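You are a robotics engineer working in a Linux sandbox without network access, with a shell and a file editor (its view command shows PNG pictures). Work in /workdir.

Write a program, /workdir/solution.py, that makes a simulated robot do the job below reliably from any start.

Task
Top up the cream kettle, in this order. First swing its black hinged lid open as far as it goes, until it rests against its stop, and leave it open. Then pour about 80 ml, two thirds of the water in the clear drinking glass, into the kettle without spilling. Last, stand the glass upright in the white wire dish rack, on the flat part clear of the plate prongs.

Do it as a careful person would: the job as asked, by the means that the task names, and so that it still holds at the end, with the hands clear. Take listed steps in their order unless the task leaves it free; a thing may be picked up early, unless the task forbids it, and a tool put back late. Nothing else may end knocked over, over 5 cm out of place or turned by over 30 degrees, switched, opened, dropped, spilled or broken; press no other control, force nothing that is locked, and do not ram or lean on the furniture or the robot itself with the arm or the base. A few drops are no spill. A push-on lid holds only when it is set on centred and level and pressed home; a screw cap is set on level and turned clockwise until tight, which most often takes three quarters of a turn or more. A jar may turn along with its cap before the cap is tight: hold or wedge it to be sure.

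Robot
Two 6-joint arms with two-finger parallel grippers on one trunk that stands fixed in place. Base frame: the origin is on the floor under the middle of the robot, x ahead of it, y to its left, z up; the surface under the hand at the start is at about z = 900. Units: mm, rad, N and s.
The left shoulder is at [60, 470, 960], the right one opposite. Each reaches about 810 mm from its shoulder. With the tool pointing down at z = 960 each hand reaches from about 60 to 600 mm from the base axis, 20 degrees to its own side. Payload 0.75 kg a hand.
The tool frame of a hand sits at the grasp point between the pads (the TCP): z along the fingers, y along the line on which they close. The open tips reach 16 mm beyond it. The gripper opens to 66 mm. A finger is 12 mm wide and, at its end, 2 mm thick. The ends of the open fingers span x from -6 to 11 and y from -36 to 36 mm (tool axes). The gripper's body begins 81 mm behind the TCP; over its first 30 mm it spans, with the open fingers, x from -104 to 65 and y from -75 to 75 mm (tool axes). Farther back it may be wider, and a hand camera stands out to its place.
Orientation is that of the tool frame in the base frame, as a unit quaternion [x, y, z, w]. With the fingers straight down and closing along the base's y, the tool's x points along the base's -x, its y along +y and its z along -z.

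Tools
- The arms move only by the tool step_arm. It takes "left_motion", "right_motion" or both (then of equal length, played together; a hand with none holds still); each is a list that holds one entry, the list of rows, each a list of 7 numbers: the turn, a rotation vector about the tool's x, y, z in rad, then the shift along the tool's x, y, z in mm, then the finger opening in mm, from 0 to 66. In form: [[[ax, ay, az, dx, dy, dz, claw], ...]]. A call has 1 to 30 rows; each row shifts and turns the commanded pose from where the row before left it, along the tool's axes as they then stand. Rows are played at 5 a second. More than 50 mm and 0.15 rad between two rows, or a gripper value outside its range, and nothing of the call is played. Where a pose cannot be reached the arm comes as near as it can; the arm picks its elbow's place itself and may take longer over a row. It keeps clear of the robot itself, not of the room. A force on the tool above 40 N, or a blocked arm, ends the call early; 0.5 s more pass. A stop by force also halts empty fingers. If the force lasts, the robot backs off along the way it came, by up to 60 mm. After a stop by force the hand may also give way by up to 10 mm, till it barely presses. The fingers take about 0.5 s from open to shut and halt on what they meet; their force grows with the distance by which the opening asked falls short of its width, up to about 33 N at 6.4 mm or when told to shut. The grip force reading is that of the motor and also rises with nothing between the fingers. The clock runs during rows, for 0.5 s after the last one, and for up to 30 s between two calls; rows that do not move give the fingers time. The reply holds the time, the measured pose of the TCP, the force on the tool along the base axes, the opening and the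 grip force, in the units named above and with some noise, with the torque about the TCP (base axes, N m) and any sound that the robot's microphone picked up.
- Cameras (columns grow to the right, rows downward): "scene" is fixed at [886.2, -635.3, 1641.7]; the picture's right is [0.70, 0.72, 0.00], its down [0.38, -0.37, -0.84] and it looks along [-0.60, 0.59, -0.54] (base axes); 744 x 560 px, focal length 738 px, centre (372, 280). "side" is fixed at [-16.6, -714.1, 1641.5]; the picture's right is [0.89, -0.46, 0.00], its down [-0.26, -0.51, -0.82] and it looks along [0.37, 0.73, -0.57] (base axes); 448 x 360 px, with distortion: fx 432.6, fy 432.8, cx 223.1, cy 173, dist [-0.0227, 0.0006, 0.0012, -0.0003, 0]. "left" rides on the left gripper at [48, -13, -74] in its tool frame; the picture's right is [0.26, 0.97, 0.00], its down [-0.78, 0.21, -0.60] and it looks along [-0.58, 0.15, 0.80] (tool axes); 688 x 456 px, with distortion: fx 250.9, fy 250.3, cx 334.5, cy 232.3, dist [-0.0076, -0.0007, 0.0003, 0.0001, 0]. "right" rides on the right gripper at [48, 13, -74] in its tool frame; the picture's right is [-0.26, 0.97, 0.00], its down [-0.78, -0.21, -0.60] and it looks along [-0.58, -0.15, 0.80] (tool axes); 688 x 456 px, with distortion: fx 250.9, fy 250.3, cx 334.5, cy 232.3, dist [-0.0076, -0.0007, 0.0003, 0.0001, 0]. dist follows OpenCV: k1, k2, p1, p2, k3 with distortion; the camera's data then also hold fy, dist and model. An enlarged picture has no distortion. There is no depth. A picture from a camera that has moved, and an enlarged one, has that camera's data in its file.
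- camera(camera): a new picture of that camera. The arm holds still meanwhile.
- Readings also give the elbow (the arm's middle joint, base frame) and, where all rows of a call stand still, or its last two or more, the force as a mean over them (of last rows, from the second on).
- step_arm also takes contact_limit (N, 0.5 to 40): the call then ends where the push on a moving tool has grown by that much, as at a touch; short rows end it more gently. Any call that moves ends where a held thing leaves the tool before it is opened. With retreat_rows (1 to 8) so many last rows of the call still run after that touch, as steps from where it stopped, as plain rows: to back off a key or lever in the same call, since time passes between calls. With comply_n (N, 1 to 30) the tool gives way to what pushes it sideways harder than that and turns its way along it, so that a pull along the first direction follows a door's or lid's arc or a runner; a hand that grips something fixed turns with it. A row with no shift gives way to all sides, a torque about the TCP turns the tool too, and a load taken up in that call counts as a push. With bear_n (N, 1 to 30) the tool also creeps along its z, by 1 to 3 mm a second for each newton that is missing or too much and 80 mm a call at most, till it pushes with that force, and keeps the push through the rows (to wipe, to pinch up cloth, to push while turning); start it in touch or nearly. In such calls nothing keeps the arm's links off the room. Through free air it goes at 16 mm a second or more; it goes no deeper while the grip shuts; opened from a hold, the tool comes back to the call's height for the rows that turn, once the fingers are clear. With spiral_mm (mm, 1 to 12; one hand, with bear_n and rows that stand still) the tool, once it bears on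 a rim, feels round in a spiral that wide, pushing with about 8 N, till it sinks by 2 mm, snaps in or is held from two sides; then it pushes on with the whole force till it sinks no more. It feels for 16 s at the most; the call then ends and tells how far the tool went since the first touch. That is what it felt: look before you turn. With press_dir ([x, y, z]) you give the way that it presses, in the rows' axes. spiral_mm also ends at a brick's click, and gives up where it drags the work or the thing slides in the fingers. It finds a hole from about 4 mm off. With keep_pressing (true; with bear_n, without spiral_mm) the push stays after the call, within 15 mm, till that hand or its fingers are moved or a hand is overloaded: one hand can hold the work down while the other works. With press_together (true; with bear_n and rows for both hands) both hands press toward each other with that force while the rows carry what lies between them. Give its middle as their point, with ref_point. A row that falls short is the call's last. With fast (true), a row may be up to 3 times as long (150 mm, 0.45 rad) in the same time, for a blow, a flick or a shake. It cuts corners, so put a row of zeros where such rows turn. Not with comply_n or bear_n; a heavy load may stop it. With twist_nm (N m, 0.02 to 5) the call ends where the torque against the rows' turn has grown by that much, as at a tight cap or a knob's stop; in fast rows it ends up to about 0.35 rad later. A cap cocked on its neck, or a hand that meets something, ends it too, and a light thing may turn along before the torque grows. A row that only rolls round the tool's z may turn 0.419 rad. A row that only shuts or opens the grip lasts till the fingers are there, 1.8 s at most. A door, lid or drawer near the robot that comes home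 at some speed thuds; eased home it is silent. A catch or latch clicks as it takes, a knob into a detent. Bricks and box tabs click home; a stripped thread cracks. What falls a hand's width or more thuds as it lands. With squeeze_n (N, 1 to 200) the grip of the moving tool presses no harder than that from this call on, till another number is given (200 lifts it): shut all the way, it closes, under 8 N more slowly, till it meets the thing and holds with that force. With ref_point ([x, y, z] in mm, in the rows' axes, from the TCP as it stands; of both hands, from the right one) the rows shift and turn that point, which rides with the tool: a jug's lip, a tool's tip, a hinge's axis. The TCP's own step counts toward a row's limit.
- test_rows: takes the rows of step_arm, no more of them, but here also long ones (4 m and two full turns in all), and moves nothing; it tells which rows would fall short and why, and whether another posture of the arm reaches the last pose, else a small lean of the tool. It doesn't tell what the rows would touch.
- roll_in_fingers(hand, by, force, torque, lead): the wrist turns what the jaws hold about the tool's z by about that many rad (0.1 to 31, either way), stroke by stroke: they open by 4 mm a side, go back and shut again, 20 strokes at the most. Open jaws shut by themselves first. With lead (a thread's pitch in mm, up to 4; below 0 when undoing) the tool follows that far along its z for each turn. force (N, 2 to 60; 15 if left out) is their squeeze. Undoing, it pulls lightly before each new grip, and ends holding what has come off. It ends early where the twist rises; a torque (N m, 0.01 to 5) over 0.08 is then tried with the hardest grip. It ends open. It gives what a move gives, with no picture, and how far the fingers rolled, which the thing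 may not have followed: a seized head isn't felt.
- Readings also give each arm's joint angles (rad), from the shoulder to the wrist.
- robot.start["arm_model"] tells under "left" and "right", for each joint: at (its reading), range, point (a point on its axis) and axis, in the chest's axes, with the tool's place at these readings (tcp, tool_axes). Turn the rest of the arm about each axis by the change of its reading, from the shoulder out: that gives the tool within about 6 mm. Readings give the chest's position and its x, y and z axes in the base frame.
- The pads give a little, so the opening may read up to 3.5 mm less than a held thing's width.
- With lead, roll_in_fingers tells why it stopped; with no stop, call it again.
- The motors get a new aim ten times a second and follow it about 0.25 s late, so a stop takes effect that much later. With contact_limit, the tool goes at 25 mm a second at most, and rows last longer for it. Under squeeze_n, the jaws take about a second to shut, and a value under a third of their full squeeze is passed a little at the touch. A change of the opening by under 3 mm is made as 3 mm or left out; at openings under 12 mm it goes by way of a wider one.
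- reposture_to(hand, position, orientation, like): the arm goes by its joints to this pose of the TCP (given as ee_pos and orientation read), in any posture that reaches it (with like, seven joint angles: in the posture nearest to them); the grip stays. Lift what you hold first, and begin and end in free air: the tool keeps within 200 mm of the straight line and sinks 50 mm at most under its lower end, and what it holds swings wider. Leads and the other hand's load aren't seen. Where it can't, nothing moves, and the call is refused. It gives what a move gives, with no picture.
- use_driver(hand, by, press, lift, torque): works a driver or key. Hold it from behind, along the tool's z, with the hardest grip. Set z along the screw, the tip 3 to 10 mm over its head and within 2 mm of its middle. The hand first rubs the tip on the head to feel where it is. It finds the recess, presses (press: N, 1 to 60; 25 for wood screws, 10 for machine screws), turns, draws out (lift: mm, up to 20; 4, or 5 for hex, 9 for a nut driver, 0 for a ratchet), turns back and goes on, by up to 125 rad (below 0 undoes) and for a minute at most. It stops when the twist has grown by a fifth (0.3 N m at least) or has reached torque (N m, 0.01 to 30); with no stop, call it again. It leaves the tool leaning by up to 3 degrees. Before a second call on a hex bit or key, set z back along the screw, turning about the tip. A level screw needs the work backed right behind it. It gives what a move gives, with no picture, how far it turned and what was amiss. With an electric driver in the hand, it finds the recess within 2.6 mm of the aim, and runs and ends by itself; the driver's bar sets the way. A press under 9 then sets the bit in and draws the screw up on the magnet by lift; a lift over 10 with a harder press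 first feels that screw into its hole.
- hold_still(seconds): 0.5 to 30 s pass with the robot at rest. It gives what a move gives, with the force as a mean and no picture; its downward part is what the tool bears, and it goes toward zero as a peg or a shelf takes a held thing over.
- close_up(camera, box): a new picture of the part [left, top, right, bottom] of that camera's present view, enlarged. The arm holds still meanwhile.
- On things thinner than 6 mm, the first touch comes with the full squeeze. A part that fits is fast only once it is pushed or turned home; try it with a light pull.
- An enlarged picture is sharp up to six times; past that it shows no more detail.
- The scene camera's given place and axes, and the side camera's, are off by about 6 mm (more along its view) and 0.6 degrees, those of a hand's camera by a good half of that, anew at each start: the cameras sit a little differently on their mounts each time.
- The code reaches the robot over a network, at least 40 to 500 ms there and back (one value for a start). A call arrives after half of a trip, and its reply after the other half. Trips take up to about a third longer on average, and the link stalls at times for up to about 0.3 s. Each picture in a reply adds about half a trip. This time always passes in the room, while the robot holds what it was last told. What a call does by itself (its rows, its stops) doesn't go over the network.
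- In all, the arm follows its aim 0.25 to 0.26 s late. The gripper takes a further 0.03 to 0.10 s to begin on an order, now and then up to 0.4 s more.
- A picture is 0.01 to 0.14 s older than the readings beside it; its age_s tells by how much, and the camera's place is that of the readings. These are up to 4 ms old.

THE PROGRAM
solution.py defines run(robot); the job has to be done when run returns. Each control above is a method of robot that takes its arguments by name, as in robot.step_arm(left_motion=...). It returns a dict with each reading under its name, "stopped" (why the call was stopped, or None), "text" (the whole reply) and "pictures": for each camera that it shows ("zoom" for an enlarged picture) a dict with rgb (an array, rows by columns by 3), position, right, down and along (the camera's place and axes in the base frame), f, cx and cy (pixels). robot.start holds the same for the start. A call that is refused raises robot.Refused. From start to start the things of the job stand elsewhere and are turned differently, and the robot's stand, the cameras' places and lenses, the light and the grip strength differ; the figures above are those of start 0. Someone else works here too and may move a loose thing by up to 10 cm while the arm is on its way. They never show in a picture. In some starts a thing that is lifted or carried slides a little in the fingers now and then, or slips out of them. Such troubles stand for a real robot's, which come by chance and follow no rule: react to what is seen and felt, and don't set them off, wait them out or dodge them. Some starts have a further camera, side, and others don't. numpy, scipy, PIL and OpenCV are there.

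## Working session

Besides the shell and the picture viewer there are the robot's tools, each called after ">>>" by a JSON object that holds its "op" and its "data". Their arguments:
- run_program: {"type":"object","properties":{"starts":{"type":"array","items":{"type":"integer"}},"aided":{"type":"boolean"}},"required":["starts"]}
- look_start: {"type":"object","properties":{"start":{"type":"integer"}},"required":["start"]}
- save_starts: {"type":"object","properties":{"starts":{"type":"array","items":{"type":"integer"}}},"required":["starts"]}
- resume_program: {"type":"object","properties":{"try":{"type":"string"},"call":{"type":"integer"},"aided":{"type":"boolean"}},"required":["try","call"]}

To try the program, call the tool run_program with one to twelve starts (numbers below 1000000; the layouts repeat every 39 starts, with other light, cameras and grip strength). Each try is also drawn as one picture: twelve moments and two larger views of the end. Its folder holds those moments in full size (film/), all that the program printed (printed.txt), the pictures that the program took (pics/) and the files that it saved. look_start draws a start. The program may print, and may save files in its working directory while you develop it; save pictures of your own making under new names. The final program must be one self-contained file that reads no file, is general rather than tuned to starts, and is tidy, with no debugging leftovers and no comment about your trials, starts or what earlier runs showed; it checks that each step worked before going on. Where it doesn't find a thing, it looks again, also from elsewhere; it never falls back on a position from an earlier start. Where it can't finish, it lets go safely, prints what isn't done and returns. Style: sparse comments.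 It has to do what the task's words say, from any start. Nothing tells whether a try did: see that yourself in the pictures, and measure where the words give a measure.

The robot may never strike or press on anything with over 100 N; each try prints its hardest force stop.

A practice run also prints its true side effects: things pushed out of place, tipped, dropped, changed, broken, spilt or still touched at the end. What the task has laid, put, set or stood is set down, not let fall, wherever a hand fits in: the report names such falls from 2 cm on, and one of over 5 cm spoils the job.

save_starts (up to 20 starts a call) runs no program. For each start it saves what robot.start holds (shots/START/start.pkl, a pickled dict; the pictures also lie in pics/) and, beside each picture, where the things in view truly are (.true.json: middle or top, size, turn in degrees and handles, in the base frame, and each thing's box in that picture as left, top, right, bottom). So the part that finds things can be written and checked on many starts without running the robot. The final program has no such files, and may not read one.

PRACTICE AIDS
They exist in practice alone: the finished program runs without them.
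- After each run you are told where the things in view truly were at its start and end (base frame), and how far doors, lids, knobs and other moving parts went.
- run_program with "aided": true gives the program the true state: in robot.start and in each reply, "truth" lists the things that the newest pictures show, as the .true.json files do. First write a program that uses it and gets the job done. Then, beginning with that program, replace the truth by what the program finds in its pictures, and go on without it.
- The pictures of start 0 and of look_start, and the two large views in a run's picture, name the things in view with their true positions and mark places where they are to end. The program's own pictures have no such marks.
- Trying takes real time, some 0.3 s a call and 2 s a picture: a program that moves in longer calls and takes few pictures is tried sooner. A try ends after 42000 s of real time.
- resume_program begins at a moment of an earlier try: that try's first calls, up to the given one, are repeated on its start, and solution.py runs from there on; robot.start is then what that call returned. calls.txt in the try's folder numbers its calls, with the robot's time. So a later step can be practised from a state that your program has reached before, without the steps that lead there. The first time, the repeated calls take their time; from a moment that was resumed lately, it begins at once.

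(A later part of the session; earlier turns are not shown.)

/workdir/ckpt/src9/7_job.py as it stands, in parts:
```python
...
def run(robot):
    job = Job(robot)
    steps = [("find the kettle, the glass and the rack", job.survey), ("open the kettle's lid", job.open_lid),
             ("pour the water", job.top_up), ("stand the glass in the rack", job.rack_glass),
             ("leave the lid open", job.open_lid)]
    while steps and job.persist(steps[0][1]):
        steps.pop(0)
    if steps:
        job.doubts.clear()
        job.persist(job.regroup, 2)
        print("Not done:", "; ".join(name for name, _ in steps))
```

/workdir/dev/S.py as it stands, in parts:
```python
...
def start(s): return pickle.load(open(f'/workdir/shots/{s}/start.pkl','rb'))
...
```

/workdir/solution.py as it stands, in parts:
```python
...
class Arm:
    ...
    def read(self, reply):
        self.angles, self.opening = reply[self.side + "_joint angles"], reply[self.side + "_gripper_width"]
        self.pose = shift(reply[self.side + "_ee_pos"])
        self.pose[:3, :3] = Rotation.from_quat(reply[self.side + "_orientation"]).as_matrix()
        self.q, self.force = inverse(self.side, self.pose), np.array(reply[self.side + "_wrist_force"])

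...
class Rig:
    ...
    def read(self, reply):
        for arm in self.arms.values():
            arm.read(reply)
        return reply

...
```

View /workdir/dev/v.png

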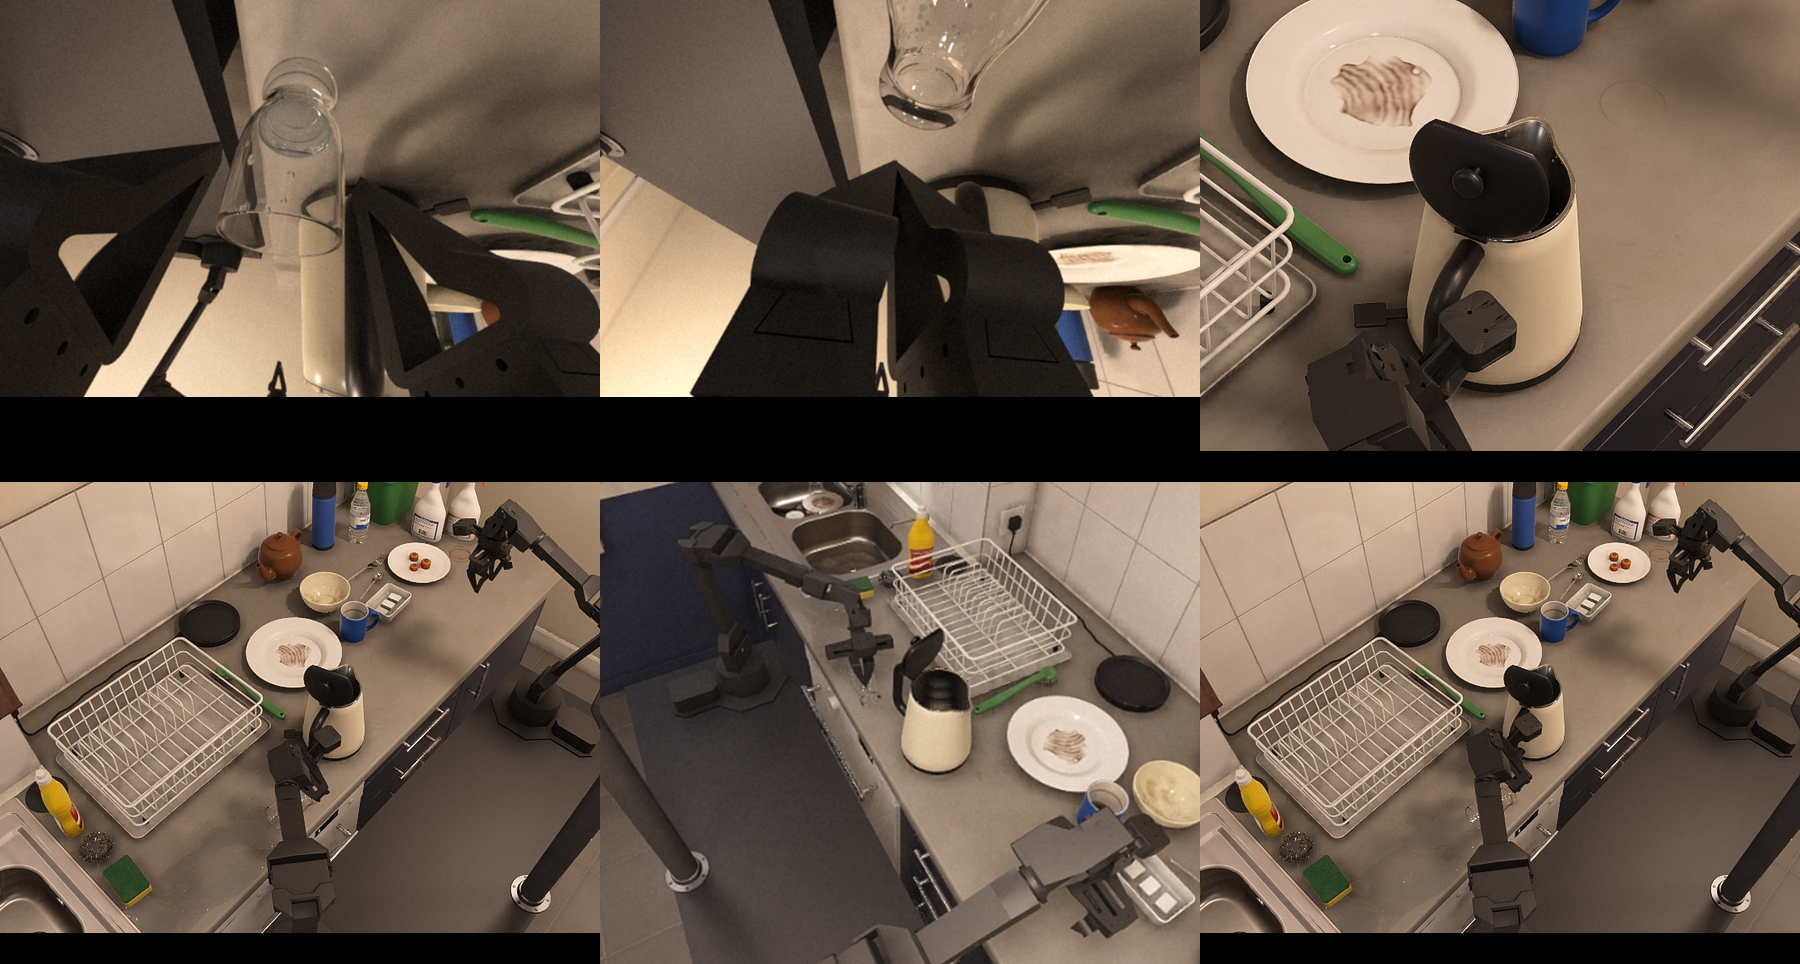

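```bash
cd /workdir; cp solution.py ckpt/final_034.py; cat > dev/watch.py <<'EOF'
import numpy as np
from scipy.spatial.transform import Rotation


def show(tag, r):
    t = [x for x in r.get("truth", []) if "glass" in str(x).lower()[:200]]
    print(tag, r.get("time_s"), r.get("left_ee_pos"), r.get("left_orientation"), "open", r.get("left_gripper_width"), "grip", r.get("left_finger_force"), r.get("stopped"))
    for x in t[:1]:
        print("    ", {k: v for k, v in x.items() if k not in ("box", "boxes", "name")})


def run(robot):
    show("start", robot.start)
    for k in range(10):
        r = robot.camera(camera="left")
        show("cam", r)
        r = robot.hold_still(seconds=0.7)
        show("hold", r)
EOF
cp dev/watch.py solution.py; sed -n 1,40p src/2_shapes.py; sed -n 180,200p src/5_plan.py
```

```text
# ---------------------------------------------------------------- shapes
# Kettle frame: on the counter under its axis, x toward the handle. Rack frame: flat part at x < 0.

KETTLE_Z = np.array([0, 25, 110, 185, 196.0])
KETTLE_R = np.array([79, 78.5, 69.2, 60.4, 60])
KETTLE_TOP = 196.0
HANDLE = np.array([[64, 0, 176], [99, 0, 179], [116, 0, 169], [122, 0, 156], [125, 0, 110], [127.5, 0, 66],
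                   [116, 0, 45], [84, 0, 37.0]])
SWITCH = np.array([[70, -85, 22.0]])
SPOUT = np.array([[-45, 35, 197], [-57, 20, 197], [-75, 5, 197], [-75, -5, 197], [-57, -20, 197], [-45, -35, 197.0]])
SPOUT_RIM = np.array([-57, 21, 197.0])
HINGE = np.array([61.5, 0, 199])
KNOB = np.array([-13, 0, 222.0])
LID_R, LID_CUT, LID_OPEN = 58.7, -43.5, rad(82)

GLASS_Z = np.array([0, 5, 12, 22, 30, 40, 50, 60, 70, 85, 100, 112.0])
GLASS_R = np.array([24.5, 26, 25, 22.8, 23.5, 26, 28, 29.2, 29.6, 29.6, 29.3, 28.8])
GLASS_H, RIM_R, WALL, GLASS_FLOOR = 112.0, 28.1, 1.8, 12.0

RACK_RAILS = [(157, 207, 126, 6), (155, 205, 77, 4), (151.6, 201.5, 26, 5)]
RACK_WIRES = [-175, -145, -95, -65, -35, -5, 25, 55, 85, 115, 145, 175]
RACK_SPINES = [-87.6, -2.7, 100]
RACK_FLOOR, PRONG_TOP = 27.5, 96.0

BRIGHT_LINE, DARK_LINE, STEP, ANY_STEP = range(4)


def marks(points, along, kind, width=0.0, bright=0.0):
    """Rows of point, tangent, direction of the brighter side, kind and line width."""
    n = len(points)
    return np.column_stack([points, np.broadcast_to(unit(along), (n, 3)), np.broadcast_to(bright, (n, 3)),
                            np.full(n, kind), np.full(n, width)])


def moved(T, m):
    R = T[:3, :3].T
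    return np.column_stack([place(T, m[:, :3]), m[:, 3:6] @ R, m[:, 6:9] @ R, m[:, 9:]])


def line(a, b, n, *style):
            q = world.joints(side, np.concatenate([path[:1] @ shift(-60 * EZ), path]))
            pressing = world.joints(OTHER[side], shift(np.array([[[0]], [[40]]]) * EZ) @ world.pose("kettle") @ rest)
            gap = arms_apart(world, side, q, KNOB_GAP, pressing, 0).min()
            cost += extra + 40 * np.clip(1 - gap / 12, 0, None) ** 2
            if gap > 0 and cost < best[0]:
                best = cost, (side, grip, share, rest)
    return best


def glass_grips(shapes, weight):
    """Costs and tool poses, in the frame of the glass, for pitches and heights; a deep grip is safer."""
    return [(weight * (height - 42), aim(height * EZ, 0, rad(pitch)) @ shift(3 * EZ)) for pitch, height in shapes]


CARRY_GRIPS = glass_grips([(25, 58), (30, 42), (38, 44), (52, 52), (65, 55)], 0.6)
POUR_GRIPS = glass_grips([(15, 63), (20, 59), (21, 50), (26, 44), (30, 42), (35, 41)], 0.6)
RACK_GRIPS = glass_grips([(70, 55), (65, 55), (60, 56), (60, 63), (55, 63), (68, 70), (50, 70), (65, 78), (58, 80),
                          (55, 86), (48, 90)], 1.3)


def plan_stand(world, side, spot, grip):
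```

>>> {"op": "resume_program", "data": {"try": "034_start2003", "call": 249, "aided": true}}

```text
start 2003: the program ran to its end; ended at 470 s after 20 calls; force stops 0; side effects: spare glass tipped; spilled 41 ml or g; something was spilt; picture: runs/035_start2003/film.png
truly, at the start (base frame, mm): kettle lid middle [377.0, 10.0, 1099.0], turned to -0.0 degrees (shut 0.0, open 82.0); drinking glass middle [274.0, 250.0, 956.0], turned -10.0 degrees; kettle middle [369.0, 37.0, 998.0], turned 108.0 degrees; rack top [595.0, 310.0, 928.0], turned -90.0 degrees; sponge middle [450.0, 605.0, 916.0]; dishwasher tablet middle [567.0, -432.0, 911.0], turned -86.0 degrees; dishwasher tablet middle [570.0, -470.0, 911.0], turned -83.0 degrees; tablet dish middle [570.0, -470.0, 917.0], turned -86.0 degrees; dishwasher tablet middle [573.0, -508.0, 911.0], turned -80.0 degrees; mug middle [565.0, -325.0, 947.0], turned -130.0 degrees; steel scourer middle [563.0, 606.0, 915.0]; dishwasher power button middle [264.0, 400.0, 771.0], slid to -0.0 (shut 0.0, open 2.0); dishwasher program dial middle [255.0, 340.0, 777.0], turned to 0.0 degrees (shut 0.0, open 240.0); washing-up liquid middle [665.0, 605.0, 1012.0], turned -15.0 degrees; carrot end middle [615.0, -665.0, 914.0], turned -80.0 degrees; carrot end middle [595.0, -700.0, 918.0], turned 50.0 degrees
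truly, at the end (base frame, mm): kettle lid middle [363.0, 56.0, 1156.0], turned to 82.0 degrees (shut 0.0, open 82.0); drinking glass middle [307.0, 236.0, 930.0], turned 171.0 degrees; kettle middle [370.0, 35.0, 998.0], turned 107.0 degrees; rack top [595.0, 310.0, 928.0], turned -90.0 degrees; kettle switch middle [456.0, 86.0, 922.0], turned to 0.0 degrees (shut 0.0, open 14.0); dishwasher program dial middle [255.0, 340.0, 777.0], turned to 0.0 degrees (shut 0.0, open 240.0); dishwasher power button middle [264.0, 400.0, 771.0], slid to -0.0 (shut 0.0, open 2.0); dishwasher tablet middle [567.0, -432.0, 911.0], turned -86.0 degrees; dishwasher tablet middle [570.0, -470.0, 911.0], turned -83.0 degrees; tablet dish middle [570.0, -470.0, 917.0], turned -86.0 degrees; dishwasher tablet middle [573.0, -508.0, 911.0], turned -80.0 degrees; mug middle [565.0, -325.0, 947.0], turned -130.0 degrees; dish brush middle [635.0, 55.0, 920.0], turned 2.0 degrees; drip tray middle [678.0, 310.0, 906.0], turned -90.0 degrees; dish rack middle [678.0, 310.0, 966.0], turned -90.0 degrees
truly, parts that move: kettle lid turns from 0 (shut) to 82 (open) degrees: -0 at the start, -0 to 82 on the way, 82 at the end; dishwasher power button slides from 0 (shut) to 2 (open) mm: -0 at the start, -0 to -0 on the way, -0 at the end; dishwasher program dial turns from 0 (shut) to 240 (open) degrees: 0 at the start, 0 to 0 on the way, 0 at the end; kettle switch turns from 0 (shut) to 14 (open) degrees: -0 at the start, -0 to -0 on the way, 0 at the end; top kitchen unit drawer slides from 0 (shut) to 460 (open) mm: 0 at the start, 0 to 0 on the way, 0 at the end
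z': [890.0, 970.0]}
hold 462.0 [288.2, 184.5, 988.7] [0.779, 0.597, -0.151, 0.123] open 0.0 grip 22.7 None
     {'centre': [307.0, 236.0, 930.0], 'size': [59.0, 58.0, 112.0], 'yaw': 171.0, 'tilt': 85, 'foot_top_z': [890.0, 970.0]}
cam None None None open None grip None None
     {'centre': [307.0, 236.0, 930.0], 'size': [59.0, 58.0, 112.0], 'yaw': 171.0, 'tilt': 85, 'foot_top_z': [890.0, 970.0]}
hold 463.4 [288.3, 184.4, 989.1] [0.779, 0.597, -0.15, 0.123] open 0.0 grip 23.2 None
     {'centre': [307.0, 236.0, 930.0], 'size': [59.0, 58.0, 112.0], 'yaw': 171.0, 'tilt': 85, 'foot_top_z': [890.0, 970.0]}
cam None None None open None grip None None
     {'centre': [307.0, 236.0, 930.0], 'size': [59.0, 58.0, 112.0], 'yaw': 171.0, 'tilt': 85, 'foot_top_z': [890.0, 970.0]}
hold 464.8 [288.5, 184.8, 989.4] [0.778, 0.597, -0.151, 0.124] open 0.0 grip 23.6 None
     {'centre': [307.0, 236.0, 930.0], 'size': [59.0, 58.0, 112.0], 'yaw': 171.0, 'tilt': 85, 'foot_top_z': [890.0, 970.0]}
cam None None None open None grip None None
     {'centre': [307.0, 236.0, 930.0], 'size': [59.0, 58.0, 112.0], 'yaw': 171.0, 'tilt': 85, 'foot_top_z': [890.0, 970.0]}
hold 466.2 [288.6, 184.8, 989.7] [0.778, 0.597, -0.15, 0.125] open 0.0 grip 23.3 None
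     {'centre': [307.0, 236.0, 930.0], 'size': [59.0, 58.0, 112.0], 'yaw': 171.0, 'tilt': 85, 'foot_top_z': [890.0, 970.0]}
cam None None None open None grip None None
     {'centre': [307.0, 236.0, 930.0], 'size': [59.0, 58.0, 112.0], 'yaw': 171.0, 'tilt': 85, 'foot_top_z': [890.0, 970.0]}
hold 467.6 [288.8, 184.6, 990.4] [0.779, 0.596, -0.15, 0.125] open 0.0 grip 22.9 None
     {'centre': [307.0, 236.0, 930.0], 'size': [59.0, 58.0, 112.0], 'yaw': 171.0, 'tilt': 85, 'foot_top_z': [890.0, 970.0]}
cam None None None open None grip None None
     {'centre': [307.0, 236.0, 930.0], 'size': [59.0, 58.0, 112.0], 'yaw': 171.0, 'tilt': 85, 'foot_top_z': [890.0, 970.0]}
hold 469.0 [288.9, 184.6, 990.6] [0.779, 0.596, -0.15, 0.125] open 0.0 grip 23.2 None
     {'centre': [307.0, 236.0, 930.0], 'size': [59.0, 58.0, 112.0], 'yaw': 171.0, 'tilt': 85, 'foot_top_z': [890.0, 970.0]}
cam None None None open None grip None None
     {'centre': [307.0, 236.0, 930.0], 'size': [59.0, 58.0, 112.0], 'yaw': 171.0, 'tilt': 85, 'foot_top_z': [890.0, 970.0]}
hold 470.4 [288.9, 184.6, 990.9] [0.779, 0.596, -0.15, 0.125] open 0.0 grip 22.8 None
     {'centre': [307.0, 236.0, 930.0], 'size': [59.0, 58.0, 112.0], 'yaw': 171.0, 'tilt': 85, 'foot_top_z': [890.0, 970.0]}
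```

```bash
cd /workdir; cp ckpt/final_034.py solution.py; md5sum solution.py; head -14 runs/035_start2003/printed.txt | cut -c1-220; ls runs/035_start2003/pics | head -30 | tr '\n' ' '
```

```text
41c5fda43176d828fd9ab155b0bb04a8  solution.py
start 456.3 [286.7, 185.1, 984.5] [0.78, 0.595, -0.153, 0.118] open 55.5 grip 33.2 None
     {'centre': [287.0, 183.0, 992.0], 'size': [59.0, 58.0, 112.0], 'yaw': 127.0, 'tilt': 0, 'foot_top_z': [936.0, 1048.0]}
cam None None None open None grip None None
     {'centre': [287.0, 183.0, 992.0], 'size': [59.0, 58.0, 112.0], 'yaw': 127.0, 'tilt': 0, 'foot_top_z': [936.0, 1048.0]}
hold 457.8 [287.3, 185.0, 986.2] [0.779, 0.597, -0.152, 0.119] open 52.4 grip 16.4 None
     {'centre': [289.0, 193.0, 964.0], 'size': [59.0, 58.0, 112.0], 'yaw': 135.0, 'tilt': 37, 'foot_top_z': [895.0, 1034.0]}
cam None None None open None grip None None
     {'centre': [292.0, 205.0, 956.0], 'size': [59.0, 58.0, 112.0], 'yaw': 144.0, 'tilt': 47, 'foot_top_z': [887.0, 1024.0]}
hold 459.2 [288.1, 185.0, 987.7] [0.779, 0.597, -0.15, 0.121] open 0.0 grip 22.7 None
     {'centre': [307.0, 236.0, 930.0], 'size': [59.0, 58.0, 112.0], 'yaw': 171.0, 'tilt': 85, 'foot_top_z': [890.0, 970.0]}
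cam None None None open None grip None None
     {'centre': [307.0, 236.0, 930.0], 'size': [59.0, 58.0, 112.0], 'yaw': 171.0, 'tilt': 85, 'foot_top_z': [890.0, 970.0]}
hold 460.6 [288.2, 184.8, 988.2] [0.779, 0.597, -0.151, 0.123] open 0.0 grip 23.1 None
     {'centre': [307.0, 236.0, 930.0], 'size': [59.0, 58.0, 112.0], 'yaw': 171.0, 'tilt': 85, 'foot_top_z': [890.0, 970.0]}
288_left.json 288_left.png 290_left.json 290_left.png 292_left.json 292_left.png 294_left.json 294_left.png 296_left.json 296_left.png 298_left.json 298_left.png 300_left.json 300_left.png 302_left.json 302_left.png 305_left.json 305_left.png 307_left.json 307_left.png 
```

```bash
cd /workdir; cat > dev/watch.py <<'EOF'
def run(robot):
    print(robot.start["text"][:1200])
    for x in robot.start.get("truth", []):
        if "glass" in str(x).lower()[:200] or "kettle" in str(x).lower()[:200]:
            print({k: v for k, v in x.items() if k not in ("box", "boxes")})
    for camera in ("scene", "side", "left"):
        r = robot.camera(camera=camera)
    print([x for x in r.get("truth", []) if "glass" in str(x).lower()[:200]])
EOF
cp dev/watch.py solution.py
```

```text
(no output)
```

>>> {"op": "resume_program", "data": {"try": "034_start2006", "call": 200, "aided": true}}

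```text
start 2006: the program ran to its end; ended at 398 s after 3 calls; force stops 0; side effects: spare glass tipped; spilled 41 ml or g; something was spilt; picture: runs/036_start2006/film.png
truly, at the start (base frame, mm): kettle lid middle [425.0, -27.0, 1099.0], turned to -0.0 degrees (shut 0.0, open 82.0); drinking glass middle [418.0, 168.0, 956.0], turned -1.0 degrees; kettle middle [428.0, -55.0, 998.0], turned -83.0 degrees; rack top [695.0, 310.0, 928.0], turned -90.0 degrees; sponge middle [550.0, 605.0, 916.0]; dishwasher power button middle [364.0, 400.0, 771.0], slid to -0.0 (shut 0.0, open 2.0); dishwasher program dial middle [355.0, 340.0, 777.0], turned to 0.0 degrees (shut 0.0, open 240.0); dishwasher tablet middle [667.0, -432.0, 911.0], turned -86.0 degrees; dishwasher tablet middle [670.0, -470.0, 911.0], turned -83.0 degrees; tablet dish middle [670.0, -470.0, 917.0], turned -86.0 degrees; kettle switch middle [335.0, -91.0, 922.0], turned to -0.0 degrees (shut 0.0, open 14.0); dishwasher tablet middle [673.0, -508.0, 911.0], turned -80.0 degrees
truly, at the end (base frame, mm): kettle lid middle [432.0, -75.0, 1156.0], turned to 82.0 degrees (shut 0.0, open 82.0); drinking glass middle [495.0, 94.0, 930.0], turned 37.0 degrees; kettle middle [428.0, -54.0, 998.0], turned -82.0 degrees; rack top [695.0, 310.0, 928.0], turned -90.0 degrees; kettle switch middle [336.0, -91.0, 922.0], turned to 0.0 degrees (shut 0.0, open 14.0); dishwasher start button middle [364.0, 60.0, 771.0], slid to -0.0 (shut 0.0, open 2.0); dishwasher program dial middle [355.0, 340.0, 777.0], turned to 0.0 degrees (shut 0.0, open 240.0); dish brush middle [735.0, 55.0, 920.0], turned 2.0 degrees; dish rack middle [778.0, 310.0, 966.0], turned -90.0 degrees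; drip tray middle [778.0, 310.0, 906.0], turned -90.0 degrees; dishwasher tablet middle [667.0, -432.0, 911.0], turned -86.0 degrees; dishwasher tablet middle [670.0, -470.0, 911.0], turned -83.0 degrees; tablet dish middle [670.0, -470.0, 917.0], turned -86.0 degrees
truly, parts that move: kettle lid turns from 0 (shut) to 82 (open) degrees: -0 at the start, -0 to 82 on the way, 82 at the end; dishwasher power button slides from 0 (shut) to 2 (open) mm: -0 at the start, -0 to -0 on the way, -0 at the end; dishwasher program dial turns from 0 (shut) to 240 (open) degrees: 0 at the start, 0 to 0 on the way, 0 at the end; kettle switch turns from 0 (shut) to 14 (open) degrees: -0 at the start, -0 to -0 on the way, 0 at the end; dishwasher start button slides from 0 (shut) to 2 (open) mm: -0 at the start, -0 to -0 on the way, -0 at the end; top kitchen unit drawer slides from 0 (shut) to 460 (open) mm: 0 at the start, 0 to 0 on the way, 0 at the end
time_s: 396.0
left_ee_pos: [423.3, 169.0, 1128.9]
left_orientation: [0.324, 0.898, -0.112, 0.276]
left_wrist_force: [8.9, -7.3, 8.4]
left_moment: [0.35, 0.27, 0.03]
left_gripper_width: 0.0
left_finger_force: 18.3
left_joint angles: [0.679, 0.003, 0.0, 1.457, 0.035, 1.079, -0.021]
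left_elbow: [107.0, 432.2, 1260.0]
right_ee_pos: [298.7, -471.8, 1163.3]
right_orientation: [0.004, 1.0, -0.004, 0.006]
right_wrist_force: [-0.1, 0.6, 0.0]
right_moment: [-0.01, -0.01, 0.04]
right_gripper_width: 66.0
right_finger_force: 0.1
right_joint angles: [-0.002, -0.347, 0.0, 1.576, -0.009, 1.902, 0.002]
right_elbow: [13.9, -470.0, 1262.2]
left joints allow a turn about the tool's z of: [2.967, -2.967]
chest position: [0.1, 0.1, 960.1]
chest axes: [[1.0, 0.0, 0.0], [0.0, 1.0, 0.0], [0.0, 0.0, 1.0]]
heard: thud
stopped in row 9 (left hand): the held thing left the tool; the commanded pose is now the measured one
{'name': 'kettle lid', 'centre': [432.0, -75.0, 1156.0], 'handles': [[434.0, -96.0, 1176.0]], 'moves': 'turns', 'axis': [0.99, 0.14, 0.0], 'pivot': [433.0, -84.0, 1099.0], 'now': 82.0, 'shut_open': [0.0, 82.0]}
{'name': 'drinking glass', 'centre': [495.0, 94.0, 930.0], 'size': [59.0, 58.0, 112.0], 'yaw': 37.0, 'tilt': 85, 'foot_top_z': [885.0, 975.0]}
{'name': 'kettle', 'centre': [428.0, -54.0, 998.0], 'size': [219.0, 156.0, 196.0], 'yaw': -82.0, 'tilt': 0, 'foot_top_z': [900.0, 1096.0], 'handles': [[442.0, -146.0, 1013.0]]}
{'name': 'kettle switch', 'centre': [336.0, -91.0, 922.0], 'handles': [[332.0, -94.0, 926.0]], 'moves': 'turns', 'axis': [0.62, -0.79, 0.0], 'pivot': [367.0, -67.0, 922.0], 'now': 0.0, 'shut_open': [0.0, 14.0]}
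[{'name': 'drinking glass', 'centre': [495.0, 94.0, 930.0], 'size': [59.0, 58.0, 112.0], 'yaw': 37.0, 'tilt': 85, 'foot_top_z': [885.0, 975.0]}]
```

```bash
cd /workdir; cp ckpt/final_034.py solution.py; md5sum solution.py; cat runs/036_start2006/printed.txt | cut -c1-400; ls runs/036_start2006/pics
```

```text
41c5fda43176d828fd9ab155b0bb04a8  solution.py
time_s: 396.0
left_ee_pos: [423.3, 169.0, 1128.9]
left_orientation: [0.324, 0.898, -0.112, 0.276]
left_wrist_force: [8.9, -7.3, 8.4]
left_moment: [0.35, 0.27, 0.03]
left_gripper_width: 0.0
left_finger_force: 18.3
left_joint angles: [0.679, 0.003, 0.0, 1.457, 0.035, 1.079, -0.021]
left_elbow: [107.0, 432.2, 1260.0]
right_ee_pos: [298.7, -471.8, 1163.3]
right_orientation: [0.004, 1.0, -0.004, 0.006]
right_wrist_force: [-0.1, 0.6, 0.0]
right_moment: [-0.01, -0.01, 0.04]
right_gripper_width: 66.0
right_finger_force: 0.1
right_joint angles: [-0.002, -0.347, 0.0, 1.576, -0.009, 1.902, 0.002]
right_elbow: [13.9, -470.0, 1262.2]
left joints allow a turn about the tool's z of: [2.967, -2.967]
chest position: [0.1, 0.1, 960.1]
chest axes: [[1.0, 0.0, 0.0], [0.0, 1.0, 0.0], [0.0, 0.0, 1.0]]
heard: thud
stopped in row 9 (left hand): the held thing left the tool; the commanded pose is now the measured one
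{'name': 'kettle lid', 'centre': [432.0, -75.0, 1156.0], 'handles': [[434.0, -96.0, 1176.0]], 'moves': 'turns', 'axis': [0.99, 0.14, 0.0], 'pivot': [433.0, -84.0, 1099.0], 'now': 82.0, 'shut_open': [0.0, 82.0]}
{'name': 'drinking glass', 'centre': [495.0, 94.0, 930.0], 'size': [59.0, 58.0, 112.0], 'yaw': 37.0, 'tilt': 85, 'foot_top_z': [885.0, 975.0]}
{'name': 'kettle', 'centre': [428.0, -54.0, 998.0], 'size': [219.0, 156.0, 196.0], 'yaw': -82.0, 'tilt': 0, 'foot_top_z': [900.0, 1096.0], 'handles': [[442.0, -146.0, 1013.0]]}
{'name': 'kettle switch', 'centre': [336.0, -91.0, 922.0], 'handles': [[332.0, -94.0, 926.0]], 'moves': 'turns', 'axis': [0.62, -0.79, 0.0], 'pivot': [367.0, -67.0, 922.0], 'now': 0.0, 'shut_open': [0.0, 14.0]}
[{'name': 'drinking glass', 'centre': [495.0, 94.0, 930.0], 'size': [59.0, 58.0, 112.0], 'yaw': 37.0, 'tilt': 85, 'foot_top_z': [885.0, 975.0]}]
238_scene.json
238_scene.png
239_side.json
239_side.png
240_left.json
240_left.png
```

```bash
cd /workdir; sed -i 's/("leave the lid open", job.open_lid)/("check once more that the lid is open", job.open_lid)/' src/7_job.py; cat src/*.py > solution.py; diff solution.py ckpt/final_034.py; python -c "import ast;ast.parse(open('solution.py').read())" && md5sum solution.py; cp solution.py ckpt/final_037.py
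```

```text
1937c1937
<              ("check once more that the lid is open", job.open_lid)]
---
>              ("leave the lid open", job.open_lid)]
c6c8c48366b6b8c735df5204fc8182bb  solution.py
```

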